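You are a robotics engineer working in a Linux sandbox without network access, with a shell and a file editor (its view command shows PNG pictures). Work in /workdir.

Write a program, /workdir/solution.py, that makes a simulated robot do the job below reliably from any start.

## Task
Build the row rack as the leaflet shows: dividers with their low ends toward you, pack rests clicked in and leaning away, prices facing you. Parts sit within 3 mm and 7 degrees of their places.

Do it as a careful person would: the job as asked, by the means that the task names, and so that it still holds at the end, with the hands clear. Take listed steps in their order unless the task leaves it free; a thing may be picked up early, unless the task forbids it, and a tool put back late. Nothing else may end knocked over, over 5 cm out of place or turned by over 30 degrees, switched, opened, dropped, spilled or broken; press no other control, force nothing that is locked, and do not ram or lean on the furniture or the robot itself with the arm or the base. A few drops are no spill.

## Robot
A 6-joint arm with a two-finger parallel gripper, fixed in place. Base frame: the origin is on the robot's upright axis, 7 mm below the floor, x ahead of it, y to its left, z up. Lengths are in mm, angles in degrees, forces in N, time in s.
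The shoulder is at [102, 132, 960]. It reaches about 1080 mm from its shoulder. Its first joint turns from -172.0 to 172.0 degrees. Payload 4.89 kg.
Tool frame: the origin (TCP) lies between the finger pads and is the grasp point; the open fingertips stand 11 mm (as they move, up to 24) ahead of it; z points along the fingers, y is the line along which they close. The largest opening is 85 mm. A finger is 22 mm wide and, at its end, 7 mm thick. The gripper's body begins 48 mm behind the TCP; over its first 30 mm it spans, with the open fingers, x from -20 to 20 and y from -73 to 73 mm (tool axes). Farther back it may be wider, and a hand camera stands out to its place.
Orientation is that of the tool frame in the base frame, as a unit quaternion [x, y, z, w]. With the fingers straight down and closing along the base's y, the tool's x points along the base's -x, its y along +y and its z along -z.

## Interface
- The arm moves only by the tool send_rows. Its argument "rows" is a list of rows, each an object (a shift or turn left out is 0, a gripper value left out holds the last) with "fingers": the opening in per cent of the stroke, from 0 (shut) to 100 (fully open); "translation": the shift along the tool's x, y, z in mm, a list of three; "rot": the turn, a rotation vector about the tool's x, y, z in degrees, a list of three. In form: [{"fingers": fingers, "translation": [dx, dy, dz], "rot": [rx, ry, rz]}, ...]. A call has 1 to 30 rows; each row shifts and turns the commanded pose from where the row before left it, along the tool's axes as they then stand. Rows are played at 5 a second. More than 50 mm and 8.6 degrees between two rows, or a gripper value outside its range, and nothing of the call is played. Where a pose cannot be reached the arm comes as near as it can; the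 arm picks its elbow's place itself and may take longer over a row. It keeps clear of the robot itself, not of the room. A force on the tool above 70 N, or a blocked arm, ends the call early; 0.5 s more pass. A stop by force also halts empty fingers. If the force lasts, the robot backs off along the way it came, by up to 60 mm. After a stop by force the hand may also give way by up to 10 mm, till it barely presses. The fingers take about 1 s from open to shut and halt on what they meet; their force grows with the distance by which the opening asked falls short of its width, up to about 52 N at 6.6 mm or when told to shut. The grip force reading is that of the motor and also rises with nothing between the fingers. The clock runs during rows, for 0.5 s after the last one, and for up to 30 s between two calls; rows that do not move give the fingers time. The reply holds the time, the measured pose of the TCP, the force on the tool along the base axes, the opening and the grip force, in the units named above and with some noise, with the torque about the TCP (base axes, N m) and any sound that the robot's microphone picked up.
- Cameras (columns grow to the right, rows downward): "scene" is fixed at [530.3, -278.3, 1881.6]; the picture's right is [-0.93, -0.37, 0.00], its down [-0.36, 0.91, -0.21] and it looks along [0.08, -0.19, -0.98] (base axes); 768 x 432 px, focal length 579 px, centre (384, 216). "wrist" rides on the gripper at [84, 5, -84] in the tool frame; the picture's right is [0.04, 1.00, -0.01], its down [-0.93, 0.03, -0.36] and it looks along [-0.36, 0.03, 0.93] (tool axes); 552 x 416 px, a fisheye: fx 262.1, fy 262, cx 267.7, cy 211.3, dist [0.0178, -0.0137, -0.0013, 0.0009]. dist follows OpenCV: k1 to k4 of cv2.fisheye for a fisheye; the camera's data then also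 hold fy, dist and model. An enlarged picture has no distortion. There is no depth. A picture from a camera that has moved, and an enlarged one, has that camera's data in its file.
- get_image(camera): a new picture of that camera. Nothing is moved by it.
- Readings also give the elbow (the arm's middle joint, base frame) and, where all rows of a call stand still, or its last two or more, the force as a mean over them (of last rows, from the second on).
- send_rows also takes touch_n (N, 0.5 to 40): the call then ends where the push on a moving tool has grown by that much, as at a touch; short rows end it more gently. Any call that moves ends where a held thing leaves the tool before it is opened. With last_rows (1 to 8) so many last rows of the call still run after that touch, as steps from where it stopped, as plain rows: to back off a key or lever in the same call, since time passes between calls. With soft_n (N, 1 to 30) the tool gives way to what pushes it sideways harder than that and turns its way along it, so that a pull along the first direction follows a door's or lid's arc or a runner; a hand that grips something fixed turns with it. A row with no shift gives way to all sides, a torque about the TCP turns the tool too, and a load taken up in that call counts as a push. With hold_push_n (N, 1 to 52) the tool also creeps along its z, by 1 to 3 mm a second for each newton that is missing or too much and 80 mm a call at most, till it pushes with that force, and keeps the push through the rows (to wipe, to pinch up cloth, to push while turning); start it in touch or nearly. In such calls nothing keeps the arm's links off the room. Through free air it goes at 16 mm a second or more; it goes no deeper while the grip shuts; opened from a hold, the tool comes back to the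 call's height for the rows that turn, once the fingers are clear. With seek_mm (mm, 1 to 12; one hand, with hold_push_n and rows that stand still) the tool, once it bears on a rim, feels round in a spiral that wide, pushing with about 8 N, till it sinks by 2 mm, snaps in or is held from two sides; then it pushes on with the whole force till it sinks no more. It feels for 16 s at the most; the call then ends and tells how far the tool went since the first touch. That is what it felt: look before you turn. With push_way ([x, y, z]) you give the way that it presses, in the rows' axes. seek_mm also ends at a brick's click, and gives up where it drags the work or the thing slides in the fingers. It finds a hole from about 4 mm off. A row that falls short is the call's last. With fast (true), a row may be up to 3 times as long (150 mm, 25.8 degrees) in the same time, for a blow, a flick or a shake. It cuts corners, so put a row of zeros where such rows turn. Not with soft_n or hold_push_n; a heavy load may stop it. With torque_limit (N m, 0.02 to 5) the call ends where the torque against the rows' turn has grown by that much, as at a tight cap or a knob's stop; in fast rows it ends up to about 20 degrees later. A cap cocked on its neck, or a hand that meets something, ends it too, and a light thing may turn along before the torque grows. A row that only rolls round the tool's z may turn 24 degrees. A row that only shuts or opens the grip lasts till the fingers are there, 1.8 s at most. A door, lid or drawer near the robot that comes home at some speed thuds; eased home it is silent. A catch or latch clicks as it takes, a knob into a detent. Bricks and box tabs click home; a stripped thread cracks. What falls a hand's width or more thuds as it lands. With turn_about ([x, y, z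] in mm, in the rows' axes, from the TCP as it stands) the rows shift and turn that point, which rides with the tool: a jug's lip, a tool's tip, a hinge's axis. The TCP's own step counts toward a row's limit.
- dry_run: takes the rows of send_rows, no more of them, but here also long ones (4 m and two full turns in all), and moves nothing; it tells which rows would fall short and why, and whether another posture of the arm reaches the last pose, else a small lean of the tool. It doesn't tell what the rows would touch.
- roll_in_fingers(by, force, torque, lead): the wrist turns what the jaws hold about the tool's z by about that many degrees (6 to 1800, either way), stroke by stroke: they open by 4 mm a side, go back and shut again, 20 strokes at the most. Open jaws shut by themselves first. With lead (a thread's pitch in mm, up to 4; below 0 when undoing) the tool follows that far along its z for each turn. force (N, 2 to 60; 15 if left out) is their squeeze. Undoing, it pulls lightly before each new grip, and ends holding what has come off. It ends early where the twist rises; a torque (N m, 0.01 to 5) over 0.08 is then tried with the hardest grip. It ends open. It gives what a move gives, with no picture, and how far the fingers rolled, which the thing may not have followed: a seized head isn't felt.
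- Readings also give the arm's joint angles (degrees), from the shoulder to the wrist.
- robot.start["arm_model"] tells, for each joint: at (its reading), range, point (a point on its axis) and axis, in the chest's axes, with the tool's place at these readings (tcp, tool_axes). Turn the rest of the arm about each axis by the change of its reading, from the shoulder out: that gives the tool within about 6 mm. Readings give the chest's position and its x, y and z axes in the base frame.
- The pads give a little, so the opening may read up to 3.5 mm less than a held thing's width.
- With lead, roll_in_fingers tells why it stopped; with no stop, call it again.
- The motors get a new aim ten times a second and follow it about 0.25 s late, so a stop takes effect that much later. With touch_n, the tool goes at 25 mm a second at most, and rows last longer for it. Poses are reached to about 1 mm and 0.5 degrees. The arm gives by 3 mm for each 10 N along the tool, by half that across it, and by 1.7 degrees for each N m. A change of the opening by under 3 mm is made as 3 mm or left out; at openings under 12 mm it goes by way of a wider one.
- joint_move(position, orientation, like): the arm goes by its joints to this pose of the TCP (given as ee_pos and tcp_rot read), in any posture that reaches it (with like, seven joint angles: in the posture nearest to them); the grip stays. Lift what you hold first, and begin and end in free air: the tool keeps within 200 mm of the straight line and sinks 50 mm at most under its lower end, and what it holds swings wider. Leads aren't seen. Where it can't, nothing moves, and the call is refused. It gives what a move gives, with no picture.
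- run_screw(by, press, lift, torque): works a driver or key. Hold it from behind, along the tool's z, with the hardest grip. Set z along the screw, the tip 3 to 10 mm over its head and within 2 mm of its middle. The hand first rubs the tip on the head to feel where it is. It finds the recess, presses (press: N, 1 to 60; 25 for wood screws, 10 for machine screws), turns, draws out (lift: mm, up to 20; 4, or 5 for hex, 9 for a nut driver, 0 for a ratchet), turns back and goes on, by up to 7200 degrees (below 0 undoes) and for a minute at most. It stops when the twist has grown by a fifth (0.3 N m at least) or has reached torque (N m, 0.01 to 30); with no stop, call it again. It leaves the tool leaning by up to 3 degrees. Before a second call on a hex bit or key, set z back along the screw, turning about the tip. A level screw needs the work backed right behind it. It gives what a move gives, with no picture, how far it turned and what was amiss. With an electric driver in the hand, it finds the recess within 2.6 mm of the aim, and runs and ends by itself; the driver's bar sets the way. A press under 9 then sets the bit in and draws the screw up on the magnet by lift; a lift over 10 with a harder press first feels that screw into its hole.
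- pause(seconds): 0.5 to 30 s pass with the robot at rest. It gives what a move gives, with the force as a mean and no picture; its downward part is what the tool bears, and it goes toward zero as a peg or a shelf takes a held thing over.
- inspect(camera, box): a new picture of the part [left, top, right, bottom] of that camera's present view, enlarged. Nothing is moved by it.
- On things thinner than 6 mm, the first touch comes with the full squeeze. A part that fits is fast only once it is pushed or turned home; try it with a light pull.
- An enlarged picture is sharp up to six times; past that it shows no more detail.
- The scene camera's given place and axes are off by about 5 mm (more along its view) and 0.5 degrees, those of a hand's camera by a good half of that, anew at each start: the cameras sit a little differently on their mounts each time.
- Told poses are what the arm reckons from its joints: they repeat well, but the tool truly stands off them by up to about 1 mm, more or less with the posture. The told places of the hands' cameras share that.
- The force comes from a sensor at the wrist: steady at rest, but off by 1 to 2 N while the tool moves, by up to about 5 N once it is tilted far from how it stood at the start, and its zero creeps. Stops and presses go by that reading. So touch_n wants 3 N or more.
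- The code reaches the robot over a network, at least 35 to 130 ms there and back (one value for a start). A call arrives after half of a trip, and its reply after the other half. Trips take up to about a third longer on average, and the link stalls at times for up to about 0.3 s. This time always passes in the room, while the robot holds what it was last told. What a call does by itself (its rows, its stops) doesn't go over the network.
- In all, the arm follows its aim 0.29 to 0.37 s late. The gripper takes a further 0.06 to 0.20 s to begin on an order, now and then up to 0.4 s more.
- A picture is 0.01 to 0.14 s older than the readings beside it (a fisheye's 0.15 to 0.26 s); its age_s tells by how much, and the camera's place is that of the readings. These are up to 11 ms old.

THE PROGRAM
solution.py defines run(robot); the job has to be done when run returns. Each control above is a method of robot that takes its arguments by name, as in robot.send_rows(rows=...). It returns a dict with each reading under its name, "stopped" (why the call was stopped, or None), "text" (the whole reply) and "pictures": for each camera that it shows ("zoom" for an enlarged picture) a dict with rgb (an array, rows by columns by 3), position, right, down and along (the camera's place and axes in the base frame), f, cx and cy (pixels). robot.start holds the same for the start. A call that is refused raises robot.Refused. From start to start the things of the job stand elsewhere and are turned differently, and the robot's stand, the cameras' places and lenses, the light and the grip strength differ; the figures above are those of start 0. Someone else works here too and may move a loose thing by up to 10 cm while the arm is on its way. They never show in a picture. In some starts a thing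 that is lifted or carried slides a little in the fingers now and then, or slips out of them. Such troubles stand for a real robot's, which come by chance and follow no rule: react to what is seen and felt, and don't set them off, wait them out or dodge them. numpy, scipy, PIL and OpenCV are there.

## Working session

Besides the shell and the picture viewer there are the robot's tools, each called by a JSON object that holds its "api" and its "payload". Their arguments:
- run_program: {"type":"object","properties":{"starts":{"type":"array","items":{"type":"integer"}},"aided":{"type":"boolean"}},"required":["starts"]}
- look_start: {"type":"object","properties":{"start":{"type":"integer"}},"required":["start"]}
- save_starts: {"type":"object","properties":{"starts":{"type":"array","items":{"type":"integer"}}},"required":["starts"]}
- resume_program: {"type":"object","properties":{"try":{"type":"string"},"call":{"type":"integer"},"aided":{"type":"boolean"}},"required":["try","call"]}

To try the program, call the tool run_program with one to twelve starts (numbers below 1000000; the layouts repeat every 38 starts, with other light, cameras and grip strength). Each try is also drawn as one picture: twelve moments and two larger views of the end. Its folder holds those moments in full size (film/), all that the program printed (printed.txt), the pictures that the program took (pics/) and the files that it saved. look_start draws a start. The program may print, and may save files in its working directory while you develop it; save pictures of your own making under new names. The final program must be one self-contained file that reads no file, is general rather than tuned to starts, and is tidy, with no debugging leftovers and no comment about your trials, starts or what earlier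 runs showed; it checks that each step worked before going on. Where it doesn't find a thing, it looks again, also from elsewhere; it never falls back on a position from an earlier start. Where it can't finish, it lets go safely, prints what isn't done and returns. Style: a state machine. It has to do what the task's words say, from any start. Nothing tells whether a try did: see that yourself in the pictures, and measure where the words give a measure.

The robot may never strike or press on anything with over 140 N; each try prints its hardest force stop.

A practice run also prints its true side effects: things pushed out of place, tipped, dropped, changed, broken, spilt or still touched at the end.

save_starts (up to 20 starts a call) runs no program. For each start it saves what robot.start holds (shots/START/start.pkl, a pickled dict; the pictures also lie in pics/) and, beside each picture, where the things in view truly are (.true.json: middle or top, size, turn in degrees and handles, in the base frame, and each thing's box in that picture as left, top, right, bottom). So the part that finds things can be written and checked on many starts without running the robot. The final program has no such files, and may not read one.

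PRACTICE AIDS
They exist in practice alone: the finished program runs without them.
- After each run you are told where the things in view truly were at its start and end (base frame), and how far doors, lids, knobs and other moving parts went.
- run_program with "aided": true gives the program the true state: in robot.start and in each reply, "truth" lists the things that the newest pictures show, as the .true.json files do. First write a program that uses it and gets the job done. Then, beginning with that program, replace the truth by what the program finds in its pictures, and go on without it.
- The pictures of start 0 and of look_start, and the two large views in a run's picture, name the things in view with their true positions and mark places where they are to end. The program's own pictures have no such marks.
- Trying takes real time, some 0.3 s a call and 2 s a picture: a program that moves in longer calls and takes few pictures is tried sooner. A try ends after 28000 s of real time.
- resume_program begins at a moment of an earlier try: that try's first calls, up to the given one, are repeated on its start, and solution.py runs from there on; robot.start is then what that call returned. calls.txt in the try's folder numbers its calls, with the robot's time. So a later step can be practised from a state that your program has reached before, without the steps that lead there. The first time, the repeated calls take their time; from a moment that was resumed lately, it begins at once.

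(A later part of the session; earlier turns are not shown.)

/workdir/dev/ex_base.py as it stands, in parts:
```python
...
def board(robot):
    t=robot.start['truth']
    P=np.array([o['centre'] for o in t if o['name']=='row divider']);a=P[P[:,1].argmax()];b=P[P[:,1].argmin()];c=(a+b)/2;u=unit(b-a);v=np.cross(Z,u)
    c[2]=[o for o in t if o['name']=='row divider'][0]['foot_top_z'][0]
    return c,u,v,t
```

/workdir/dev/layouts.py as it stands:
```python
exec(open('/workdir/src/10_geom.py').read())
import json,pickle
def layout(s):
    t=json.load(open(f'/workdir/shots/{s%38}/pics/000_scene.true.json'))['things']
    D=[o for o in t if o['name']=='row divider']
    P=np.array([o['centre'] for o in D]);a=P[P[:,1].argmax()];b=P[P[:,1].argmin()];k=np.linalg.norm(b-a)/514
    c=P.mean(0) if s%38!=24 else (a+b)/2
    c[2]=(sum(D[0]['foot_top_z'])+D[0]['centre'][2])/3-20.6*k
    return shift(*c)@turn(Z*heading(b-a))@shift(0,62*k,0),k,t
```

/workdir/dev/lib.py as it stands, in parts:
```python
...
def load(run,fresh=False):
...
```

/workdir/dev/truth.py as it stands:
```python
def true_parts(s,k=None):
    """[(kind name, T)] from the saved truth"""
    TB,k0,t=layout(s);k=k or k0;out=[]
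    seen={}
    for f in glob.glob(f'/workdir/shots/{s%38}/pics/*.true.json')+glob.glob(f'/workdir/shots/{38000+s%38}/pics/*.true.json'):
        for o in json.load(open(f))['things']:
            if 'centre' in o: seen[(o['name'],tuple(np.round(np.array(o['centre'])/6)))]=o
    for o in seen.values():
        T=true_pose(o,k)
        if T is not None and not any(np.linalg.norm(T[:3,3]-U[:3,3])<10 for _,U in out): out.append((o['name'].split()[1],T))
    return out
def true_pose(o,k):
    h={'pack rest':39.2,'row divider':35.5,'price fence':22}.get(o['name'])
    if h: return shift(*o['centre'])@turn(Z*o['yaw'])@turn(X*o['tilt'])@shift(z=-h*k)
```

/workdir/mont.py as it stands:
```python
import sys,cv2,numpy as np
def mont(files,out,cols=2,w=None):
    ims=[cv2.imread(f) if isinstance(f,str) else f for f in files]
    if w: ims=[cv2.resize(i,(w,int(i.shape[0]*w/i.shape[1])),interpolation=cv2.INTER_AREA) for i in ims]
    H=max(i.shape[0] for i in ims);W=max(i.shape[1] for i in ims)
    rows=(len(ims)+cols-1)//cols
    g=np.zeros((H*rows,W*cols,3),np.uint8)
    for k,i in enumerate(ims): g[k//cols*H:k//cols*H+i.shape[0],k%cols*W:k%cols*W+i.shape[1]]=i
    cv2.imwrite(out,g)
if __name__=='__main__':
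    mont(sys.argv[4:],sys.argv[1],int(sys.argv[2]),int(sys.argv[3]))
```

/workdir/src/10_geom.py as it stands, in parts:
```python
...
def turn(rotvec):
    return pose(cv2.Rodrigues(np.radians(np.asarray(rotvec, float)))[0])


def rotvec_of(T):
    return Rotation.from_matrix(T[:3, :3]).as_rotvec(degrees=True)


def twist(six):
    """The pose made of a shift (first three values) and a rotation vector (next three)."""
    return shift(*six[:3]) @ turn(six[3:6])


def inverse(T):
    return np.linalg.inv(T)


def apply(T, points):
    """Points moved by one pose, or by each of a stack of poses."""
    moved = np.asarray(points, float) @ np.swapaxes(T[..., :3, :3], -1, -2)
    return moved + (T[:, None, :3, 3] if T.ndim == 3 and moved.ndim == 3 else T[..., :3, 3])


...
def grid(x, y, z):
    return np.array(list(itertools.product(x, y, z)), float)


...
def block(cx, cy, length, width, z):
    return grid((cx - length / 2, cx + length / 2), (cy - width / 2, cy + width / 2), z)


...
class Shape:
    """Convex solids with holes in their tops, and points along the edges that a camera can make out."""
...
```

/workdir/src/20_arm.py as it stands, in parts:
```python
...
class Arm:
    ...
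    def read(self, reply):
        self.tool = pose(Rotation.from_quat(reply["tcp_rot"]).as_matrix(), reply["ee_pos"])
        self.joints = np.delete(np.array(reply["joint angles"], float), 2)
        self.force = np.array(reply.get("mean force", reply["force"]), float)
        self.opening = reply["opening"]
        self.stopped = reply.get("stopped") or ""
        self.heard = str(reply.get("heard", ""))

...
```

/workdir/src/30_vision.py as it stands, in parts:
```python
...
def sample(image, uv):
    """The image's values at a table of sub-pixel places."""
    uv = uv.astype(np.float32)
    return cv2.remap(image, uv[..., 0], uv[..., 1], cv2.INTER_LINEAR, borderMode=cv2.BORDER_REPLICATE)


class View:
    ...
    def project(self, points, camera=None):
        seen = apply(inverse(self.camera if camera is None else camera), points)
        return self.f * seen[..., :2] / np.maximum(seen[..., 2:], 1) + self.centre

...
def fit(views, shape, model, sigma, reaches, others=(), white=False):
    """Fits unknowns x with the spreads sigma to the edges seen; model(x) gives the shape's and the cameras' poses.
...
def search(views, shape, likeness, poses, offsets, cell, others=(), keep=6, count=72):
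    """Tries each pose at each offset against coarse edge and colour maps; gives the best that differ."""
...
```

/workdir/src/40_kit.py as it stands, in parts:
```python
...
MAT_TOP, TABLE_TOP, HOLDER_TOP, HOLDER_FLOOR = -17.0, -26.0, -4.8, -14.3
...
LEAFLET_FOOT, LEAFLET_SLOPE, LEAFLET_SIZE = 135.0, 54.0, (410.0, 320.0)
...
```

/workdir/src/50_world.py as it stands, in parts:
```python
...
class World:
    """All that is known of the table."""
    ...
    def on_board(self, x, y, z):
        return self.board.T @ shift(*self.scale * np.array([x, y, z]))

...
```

{"api": "run_program", "payload": {"starts": [38002,38007,38009,38011,38023,38030,38017,38012]}}

```text
start 38002: the program ran to its end; ended at 48 s after 30 calls; force stops 0; side effects: none; picture: runs/022_start38002/film.png
truly, at the start (base frame, mm): row divider middle [922.0, -135.0, 786.0], turned 133.0 degrees; row divider middle [888.0, -166.0, 786.0], turned 133.0 degrees; row divider middle [591.0, -444.0, 786.0], turned 133.0 degrees; row divider middle [557.0, -475.0, 786.0], turned 133.0 degrees; price fence middle [617.0, -330.0, 770.0], turned -137.0 degrees; price fence middle [677.0, -235.0, 770.0], turned -140.0 degrees; price fence middle [760.0, -158.0, 770.0], turned 45.0 degrees; pack rest middle [968.0, -277.0, 762.0], turned 127.0 degrees; pack rest middle [843.0, -431.0, 754.0], turned -137.0 degrees; pack rest middle [339.0, -527.0, 747.0], turned 132.0 degrees; glue shelf middle [367.0, -216.0, 751.0], turned -152.0 degrees; row rack parts board middle [758.0, -325.0, 753.0], turned -137.0 degrees
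truly, at the end (base frame, mm): row divider middle [922.0, -135.0, 786.0], turned 133.0 degrees; row divider middle [888.0, -166.0, 786.0], turned 133.0 degrees; row divider middle [591.0, -444.0, 786.0], turned 133.0 degrees; row divider middle [557.0, -475.0, 786.0], turned 133.0 degrees; price fence middle [617.0, -330.0, 770.0], turned -137.0 degrees; price fence middle [677.0, -235.0, 770.0], turned -140.0 degrees; price fence middle [760.0, -158.0, 770.0], turned 45.0 degrees; pack rest middle [968.0, -277.0, 762.0], turned 127.0 degrees; pack rest middle [843.0, -431.0, 754.0], turned -137.0 degrees; pack rest middle [339.0, -527.0, 747.0], turned 132.0 degrees; glue shelf middle [367.0, -216.0, 751.0], turned -152.0 degrees; thumb nut middle [500.0, -534.0, 747.0], turned 174.0 degrees

start 38007: the program ran to its end; ended at 46 s after 30 calls; force stops 0; side effects: none; picture: runs/022_start38007/film.png
truly, at the start (base frame, mm): row divider middle [805.0, -46.0, 791.0], turned -36.0 degrees; row divider middle [777.0, -84.0, 791.0], turned -36.0 degrees; row divider middle [528.0, -433.0, 791.0], turned -36.0 degrees; row divider middle [500.0, -470.0, 791.0], turned -36.0 degrees; price fence middle [586.0, -209.0, 777.0], turned -126.0 degrees; price fence middle [514.0, -307.0, 777.0], turned -126.0 degrees; price fence middle [703.0, -110.0, 754.0], turned -126.0 degrees; pack rest middle [968.0, -84.0, 755.0], turned -76.0 degrees; pack rest middle [654.0, -600.0, 754.0], turned 153.0 degrees; pack rest middle [433.0, -511.0, 750.0], turned -131.0 degrees; glue shelf middle [581.0, -277.0, 787.0], turned -128.0 degrees; stand plinth middle [586.0, 20.0, 812.0], turned 52.0 degrees; row rack parts board middle [677.0,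 -275.0, 756.0], turned -126.0 degrees; row rack base middle [703.0, -293.0, 761.0], turned -126.0 degrees
truly, at the end (base frame, mm): row divider middle [805.0, -46.0, 791.0], turned -36.0 degrees; row divider middle [777.0, -84.0, 791.0], turned -36.0 degrees; row divider middle [528.0, -433.0, 791.0], turned -36.0 degrees; row divider middle [500.0, -470.0, 791.0], turned -36.0 degrees; price fence middle [586.0, -209.0, 777.0], turned -126.0 degrees; price fence middle [514.0, -307.0, 777.0], turned -126.0 degrees; price fence middle [703.0, -110.0, 754.0], turned -126.0 degrees; pack rest middle [968.0, -84.0, 755.0], turned -76.0 degrees; pack rest middle [654.0, -600.0, 754.0], turned 153.0 degrees; pack rest middle [433.0, -511.0, 750.0], turned -131.0 degrees; glue shelf middle [581.0, -277.0, 787.0], turned -128.0 degrees; stand plinth middle [586.0, 20.0, 812.0], turned 52.0 degrees; row rack parts board middle [677.0, -275.0, 756.0], turned -126.0 degrees; row rack base middle [703.0, -293.0, 761.0], turned -126.0 degrees

start 38009: the program ran to its end; ended at 46 s after 30 calls; force stops 0; side effects: none; picture: runs/022_start38009/film.png
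truly, at the start (base frame, mm): row divider middle [920.0, -329.0, 792.0], turned 122.0 degrees; row divider middle [878.0, -355.0, 792.0], turned 122.0 degrees; row divider middle [509.0, -582.0, 792.0], turned 122.0 degrees; row divider middle [467.0, -607.0, 792.0], turned 122.0 degrees; price fence middle [650.0, -397.0, 777.0], turned 32.0 degrees; price fence middle [545.0, -461.0, 777.0], turned 32.0 degrees; price fence middle [755.0, -332.0, 777.0], turned 32.0 degrees; pack rest middle [959.0, -499.0, 759.0], turned 92.0 degrees; pack rest middle [510.0, -759.0, 757.0], turned -81.0 degrees; pack rest middle [203.0, -734.0, 750.0], turned -50.0 degrees; stand pillar middle [519.0, -223.0, 752.0], turned -136.0 degrees; glue shelf middle [290.0, -530.0, 752.0], turned 116.0 degrees; row rack parts board middle [709.0, -493.0, 756.0], turned -148.0 degrees; row rack base middle [727.0, -523.0, 761.0], turned -148.0 degrees
truly, at the end (base frame, mm): row divider middle [920.0, -329.0, 792.0], turned 122.0 degrees; row divider middle [878.0, -355.0, 792.0], turned 122.0 degrees; row divider middle [509.0, -582.0, 792.0], turned 122.0 degrees; row divider middle [467.0, -607.0, 792.0], turned 122.0 degrees; price fence middle [650.0, -397.0, 777.0], turned 32.0 degrees; price fence middle [545.0, -461.0, 777.0], turned 32.0 degrees; price fence middle [755.0, -332.0, 777.0], turned 32.0 degrees; pack rest middle [959.0, -499.0, 759.0], turned 92.0 degrees; pack rest middle [510.0, -759.0, 757.0], turned -81.0 degrees; pack rest middle [203.0, -734.0, 750.0], turned -50.0 degrees; glue shelf middle [290.0, -530.0, 752.0], turned 116.0 degrees; stand pillar middle [519.0, -223.0, 752.0], turned -136.0 degrees

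start 38011: the program ran to its end; ended at 47 s after 30 calls; force stops 0; side effects: none; picture: runs/022_start38011/film.png
truly, at the start (base frame, mm): row divider middle [800.0, -312.0, 783.0], turned -44.0 degrees; row divider middle [767.0, -346.0, 783.0], turned -44.0 degrees; row divider middle [474.0, -648.0, 783.0], turned -44.0 degrees; row divider middle [440.0, -682.0, 783.0], turned -44.0 degrees; price fence middle [562.0, -440.0, 769.0], turned -134.0 degrees; price fence middle [478.0, -525.0, 769.0], turned -134.0 degrees; price fence middle [645.0, -355.0, 769.0], turned -134.0 degrees; pack rest middle [967.0, -380.0, 742.0], turned 56.0 degrees; pack rest middle [540.0, -816.0, 750.0], turned -44.0 degrees; pack rest middle [322.0, -674.0, 742.0], turned 2.0 degrees
truly, at the end (base frame, mm): row divider middle [800.0, -312.0, 783.0], turned -44.0 degrees; row divider middle [767.0, -346.0, 783.0], turned -44.0 degrees; row divider middle [474.0, -648.0, 783.0], turned -44.0 degrees; row divider middle [440.0, -682.0, 783.0], turned -44.0 degrees; price fence middle [562.0, -440.0, 769.0], turned -134.0 degrees; price fence middle [478.0, -525.0, 769.0], turned -134.0 degrees; price fence middle [645.0, -355.0, 769.0], turned -134.0 degrees; pack rest middle [967.0, -380.0, 742.0], turned 56.0 degrees; pack rest middle [540.0, -816.0, 750.0], turned -44.0 degrees; pack rest middle [322.0, -674.0, 742.0], turned 2.0 degrees; stand pillar middle [485.0, -612.0, 753.0], turned -117.0 degrees

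start 38023: the program ran to its end; ended at 47 s after 30 calls; force stops 0; side effects: none; picture: runs/022_start38023/film.png
truly, at the start (base frame, mm): row divider middle [745.0, 429.0, 795.0], turned 169.0 degrees; row divider middle [736.0, 383.0, 795.0], turned 169.0 degrees; row divider middle [660.0, -23.0, 795.0], turned 169.0 degrees; row divider middle [651.0, -69.0, 795.0], turned 169.0 degrees; price fence middle [585.0, 88.0, 779.0], turned 78.0 degrees; price fence middle [598.0, 183.0, 779.0], turned 71.0 degrees; price fence middle [641.0, 310.0, 781.0], turned 79.0 degrees; pack rest middle [900.0, 427.0, 764.0], turned 56.0 degrees; pack rest middle [816.0, -254.0, 755.0], turned 22.0 degrees; pack rest middle [418.0, -242.0, 771.0], turned 49.0 degrees; row rack parts board middle [726.0, 175.0, 761.0], turned -101.0 degrees; row rack base middle [758.0, 169.0, 765.0], turned -101.0 degrees; row rack leaflet middle [971.0, 51.0, 882.0], turned -101.0 degrees
truly, at the end (base frame, mm): row divider middle [745.0, 429.0, 795.0], turned 169.0 degrees; row divider middle [736.0, 383.0, 795.0], turned 169.0 degrees; row divider middle [660.0, -23.0, 795.0], turned 169.0 degrees; row divider middle [651.0, -69.0, 795.0], turned 169.0 degrees; price fence middle [585.0, 88.0, 779.0], turned 78.0 degrees; price fence middle [598.0, 183.0, 779.0], turned 71.0 degrees; price fence middle [641.0, 310.0, 781.0], turned 79.0 degrees; pack rest middle [900.0, 427.0, 764.0], turned 56.0 degrees; pack rest middle [816.0, -254.0, 755.0], turned 22.0 degrees; pack rest middle [418.0, -242.0, 771.0], turned 49.0 degrees; stand plinth middle [472.0, -286.0, 806.0], turned 58.0 degrees; glue shelf middle [393.0, 267.0, 759.0], turned 160.0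 degrees; glue stick middle [598.0, -414.0, 760.0], turned 66.0 degrees

start 38030: the program ran to its end; ended at 48 s after 30 calls; force stops 0; side effects: none; picture: runs/022_start38030/film.png
truly, at the start (base frame, mm): row divider middle [659.0, 468.0, 785.0], turned -2.0 degrees; row divider middle [657.0, 419.0, 785.0], turned -2.0 degrees; row divider middle [639.0, -15.0, 785.0], turned -2.0 degrees; row divider middle [637.0, -64.0, 785.0], turned -2.0 degrees; price fence middle [565.0, 206.0, 771.0], turned -92.0 degrees; price fence middle [560.0, 83.0, 771.0], turned -92.0 degrees; price fence middle [569.0, 329.0, 771.0], turned -92.0 degrees; pack rest middle [791.0, 381.0, 752.0], turned -122.0 degrees; pack rest middle [731.0, -16.0, 752.0], turned 171.0 degrees; pack rest middle [533.0, -107.0, 749.0], turned 77.0 degrees; stand pillar middle [581.0, 36.0, 754.0], turned -176.0 degrees; row rack parts board middle [678.0, 201.0, 749.0], turned -92.0 degrees; row rack base middle [712.0, 200.0, 754.0], turned -92.0 degrees; thumb nut middle [603.0, -137.0, 744.0], turned -49.0 degrees; row rack leaflet middle [945.0, 36.0, 865.0], turned -91.0 degrees
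truly, at the end (base frame, mm): row divider middle [659.0, 468.0, 785.0], turned -2.0 degrees; row divider middle [657.0, 419.0, 785.0], turned -2.0 degrees; row divider middle [639.0, -15.0, 785.0], turned -2.0 degrees; row divider middle [637.0, -64.0, 785.0], turned -2.0 degrees; price fence middle [565.0, 206.0, 771.0], turned -92.0 degrees; price fence middle [560.0, 83.0, 771.0], turned -92.0 degrees; price fence middle [569.0, 329.0, 771.0], turned -92.0 degrees; pack rest middle [791.0, 381.0, 752.0], turned -122.0 degrees; pack rest middle [731.0, -16.0, 752.0], turned 171.0 degrees; pack rest middle [533.0, -107.0, 749.0], turned 77.0 degrees; stand pillar middle [581.0, 36.0, 754.0], turned -176.0 degrees; thumb nut middle [603.0, -137.0, 744.0], turned -49.0 degrees; row rack parts board middle [678.0, 201.0, 749.0], turned -92.0 degrees; row rack base middle [712.0, 200.0, 754.0], turned -92.0 degrees; stand plinth middle [483.0, -373.0, 797.0], turned 39.0 degrees

start 38017: the program ran to its end; ended at 47 s after 30 calls; force stops 0; side effects: none; picture: runs/022_start38017/film.png
truly, at the start (base frame, mm): row divider middle [595.0, 364.0, 787.0], turned -176.0 degrees; row divider middle [599.0, 315.0, 787.0], turned -176.0 degrees; row divider middle [629.0, -118.0, 787.0], turned -176.0 degrees; row divider middle [632.0, -167.0, 787.0], turned -176.0 degrees; price fence middle [521.0, 216.0, 773.0], turned -86.0 degrees; price fence middle [538.0, -30.0, 773.0], turned 94.0 degrees; price fence middle [530.0, 93.0, 773.0], turned -86.0 degrees; pack rest middle [651.0, 437.0, 746.0], turned 106.0 degrees; pack rest middle [831.0, -156.0, 751.0], turned -73.0 degrees; pack rest middle [619.0, -217.0, 752.0], turned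 98.0 degrees; row rack parts board middle [643.0, 101.0, 751.0], turned -86.0 degrees; row rack base middle [678.0, 103.0, 756.0], turned -86.0 degrees
truly, at the end (base frame, mm): row divider middle [595.0, 364.0, 787.0], turned -176.0 degrees; row divider middle [599.0, 315.0, 787.0], turned -176.0 degrees; row divider middle [629.0, -118.0, 787.0], turned -176.0 degrees; row divider middle [632.0, -167.0, 787.0], turned -176.0 degrees; price fence middle [521.0, 216.0, 773.0], turned -86.0 degrees; price fence middle [538.0, -30.0, 773.0], turned 94.0 degrees; price fence middle [530.0, 93.0, 773.0], turned -86.0 degrees; pack rest middle [651.0, 437.0, 746.0], turned 106.0 degrees; pack rest middle [831.0, -156.0, 751.0], turned -73.0 degrees; pack rest middle [619.0, -217.0, 752.0], turned 98.0 degrees; row rack parts board middle [643.0, 101.0, 751.0], turned -86.0 degrees; row rack base middle [678.0, 103.0, 756.0], turned -86.0 degrees

start 38012: the program ran to its end; ended at 48 s after 30 calls; force stops 0; side effects: none; picture: runs/022_start38012/film.png
truly, at the start (base frame, mm): row divider middle [812.0, -168.0, 786.0], turned 146.0 degrees; row divider middle [784.0, -209.0, 786.0], turned 146.0 degrees; row divider middle [541.0, -568.0, 786.0], turned 146.0 degrees; row divider middle [513.0, -608.0, 786.0], turned 146.0 degrees; price fence middle [593.0, -341.0, 772.0], turned 56.0 degrees; price fence middle [524.0, -443.0, 772.0], turned 56.0 degrees; price fence middle [662.0, -239.0, 772.0], turned 56.0 degrees; pack rest middle [981.0, -204.0, 749.0], turned 34.0 degrees; pack rest middle [643.0, -726.0, 753.0], turned -59.0 degrees; pack rest middle [401.0, -616.0, 745.0], turned -142.0 degrees
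truly, at the end (base frame, mm): row divider middle [812.0, -168.0, 786.0], turned 146.0 degrees; row divider middle [784.0, -209.0, 786.0], turned 146.0 degrees; row divider middle [541.0, -568.0, 786.0], turned 146.0 degrees; row divider middle [513.0, -608.0, 786.0], turned 146.0 degrees; price fence middle [593.0, -341.0, 772.0], turned 56.0 degrees; price fence middle [524.0, -443.0, 772.0], turned 56.0 degrees; price fence middle [662.0, -239.0, 772.0], turned 56.0 degrees; pack rest middle [981.0, -204.0, 749.0], turned 34.0 degrees; pack rest middle [643.0, -726.0, 753.0], turned -59.0 degrees; pack rest middle [401.0, -616.0, 745.0], turned -142.0 degrees
```

```bash
cd /workdir && cat > dev/t_leaf.py <<'E'
exec(open('/workdir/dev/lib.py').read())
ims=[]
for d in sorted(glob.glob('runs/022_*'))[:4]:
    L=load(d[5:]);w=World(L['base'],L['scale']);w.board.T=L['board']
    T=w.on_board(0,LEAFLET_FOOT,TABLE_TOP)@turn(X*(LEAFLET_SLOPE-90))
    u,v=np.meshgrid(np.arange(-400,400,1.),np.arange(340,-20,-1.));P=apply(T,w.scale*np.stack([u,0*u,v],-1))
    for vw in (L['tagged']('survey')[2],L['tagged']('over')[2]):
        im=sample(vw.rgb,vw.project(P))[:,:,::-1].astype('u1').copy();im[340]=im[20]=(0,0,255);ims.append(im)
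mont(ims,'/tmp/m.png',2)
E
python dev/t_leaf.py
```

```text
(no output)
```

View /tmp/m.png

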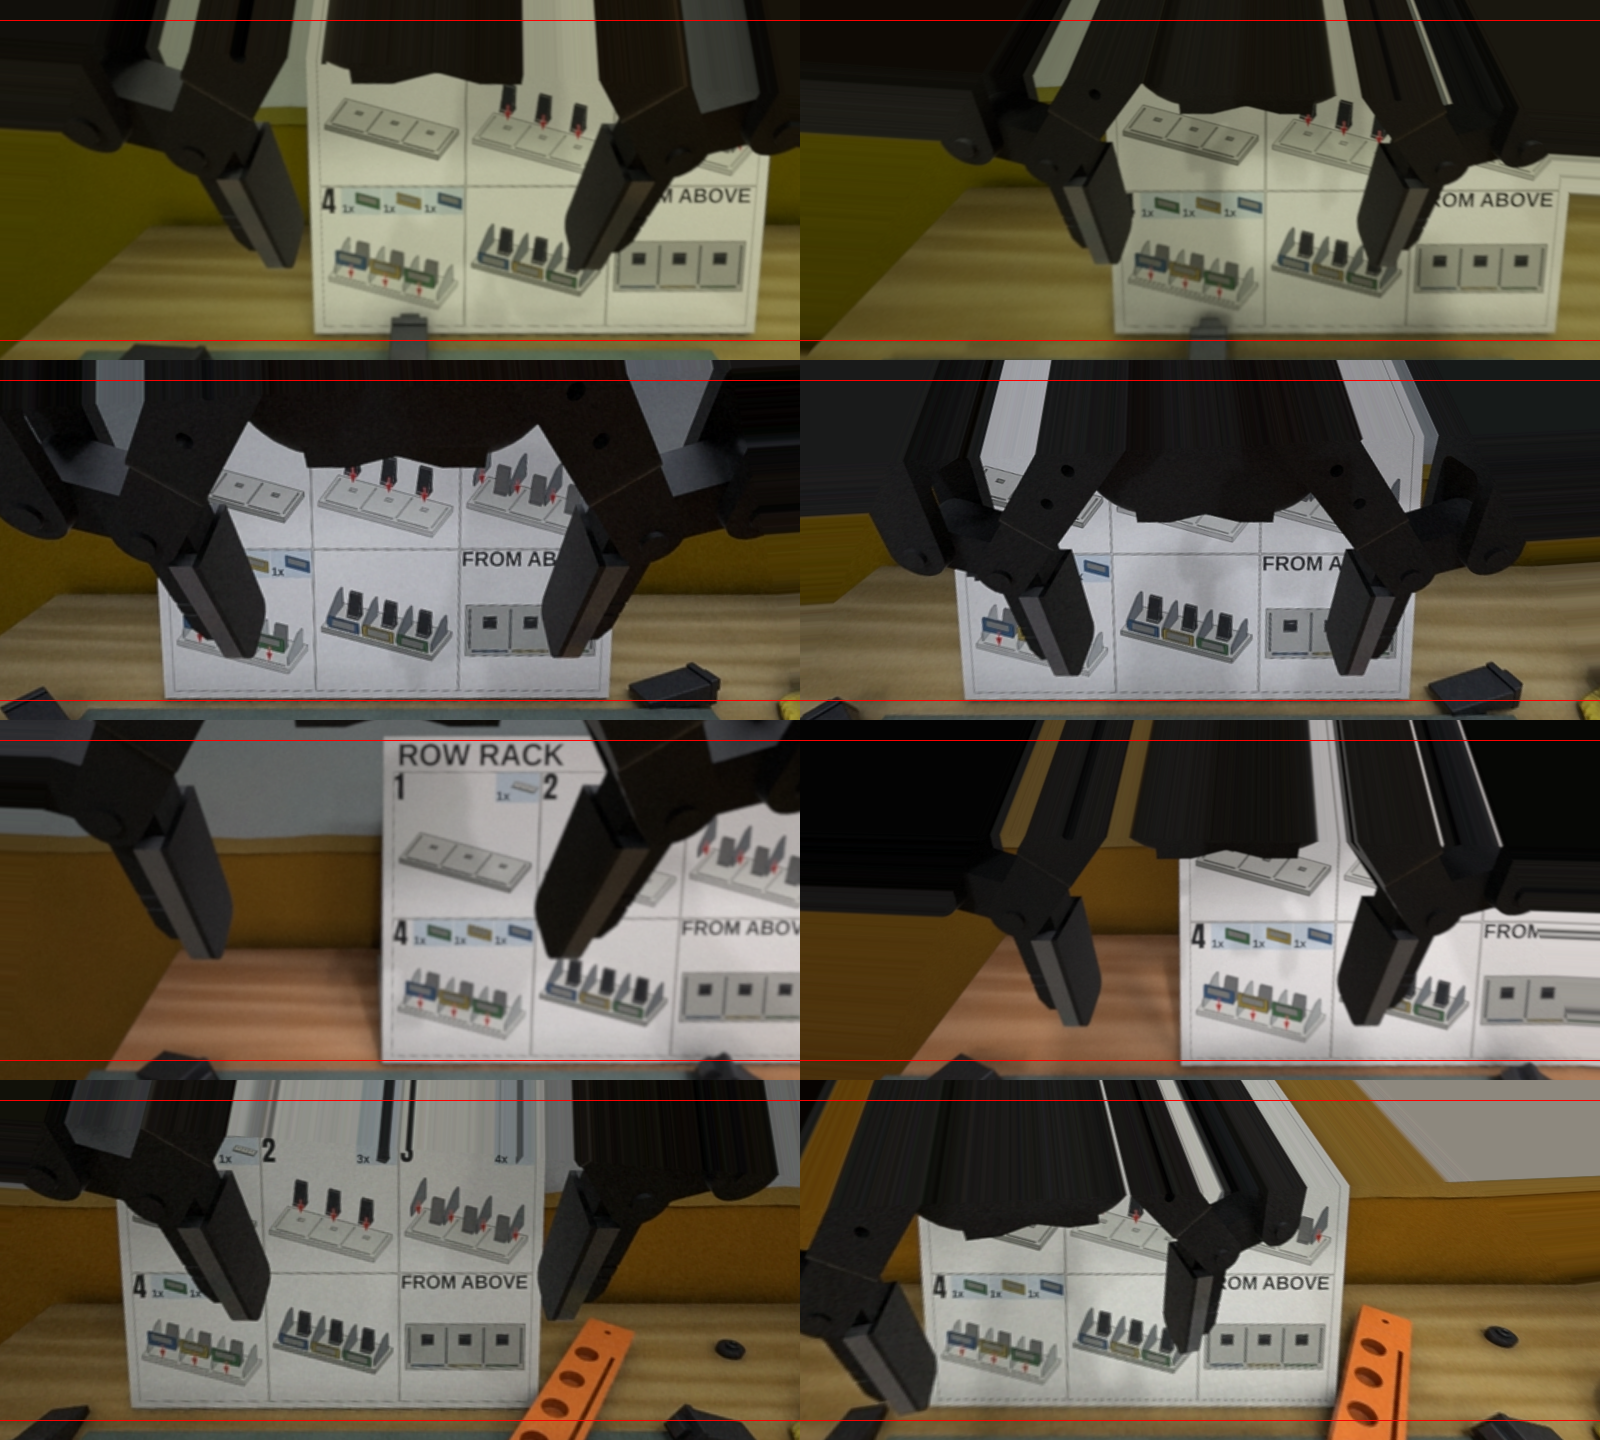

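```bash
cd /workdir && cat > dev/t_leaf.py <<'E'
exec(open('/workdir/dev/lib.py').read())
ims=[]
for d in sorted(glob.glob('runs/022_*')):
    L=load(d[5:]);w=World(L['base'],L['scale']);w.board.T=L['board'];k=w.scale
    vs=L['tagged']('survey','over','tile');t0=time.time()
    sh=Shape([block(0,160,440,320,(-2,0))],(),5,k)
    G=[w.on_board(0,LEAFLET_FOOT,TABLE_TOP)@turn(X*a) for a in (60,65,70)]
    sc,T=search(vs,sh,brightness,G,grid(range(-220,221,4),range(-24,25,4),[0])@w.board.T[:3,:3].T,4,keep=1,count=150)[0]
    def model(x): return T@twist(x)@np.diag([1+x[6]/440,1+x[7]/320,1,1]),[v.camera for v in vs]
    x=fit(vs,sh,model,[10,10,10,3,1,1,15,15],(14,12,10,8,6,4,3,2,1.5),white=True)
    T=T@twist(x);D=inverse(w.board.T)@T
    print(d[-2:],'%.3f %.2f'%(k,sc),D[:3,3]/k,rotvec_of(D),(440+x[6],320+x[7])*np.ones(2),'%.1f'%(time.time()-t0))
    u,v=np.meshgrid(np.arange(-230,230,.5),np.arange(170,-10,-.5));P=apply(T,k*np.stack([u,v,0*u],-1))
    vw=L['tagged']('over')[2]
    im=sample(vw.rgb,vw.project(P))[:,:,::-1].astype('u1').copy();im[340::-100,::4]=im[::4,60::100]=(0,0,255);ims.append(im)
mont(ims[2:8],'/tmp/m.png',2)
E
python dev/t_leaf.py
```

```text
02 0.968 0.63 [134.08 139.56 -20.32] [60.38 -0.03  0.04] [440.11 305.  ] 0.8
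07 1.018 0.68 [-12.93 132.32 -20.12] [59.91  0.08  0.11] [438.24 313.36] 0.8
09 1.037 0.56 [193.23 126.06 -19.95] [60.38 -0.18 -0.03] [424.18 328.39] 0.6
11 0.998 0.57 [-85.65 118.92 -25.04] [55.78  4.03  0.14] [443.92 320.  ] 0.8
12 1.030 0.51 [ 30.55 132.37 -19.44] [59.66 -0.42 -0.01] [451.16 317.69] 0.7
17 1.033 0.56 [  0.27 126.95 -20.03] [60.09  0.04  0.03] [420.92 319.29] 0.7
23 0.982 0.62 [ 77.14 136.3  -20.31] [59.95 -0.28 -0.33] [432.03 320.  ] 0.6
30 1.033 0.62 [177.71 141.04 -19.4 ] [60.16  0.11  0.57] [447.07 317.09] 0.7
```

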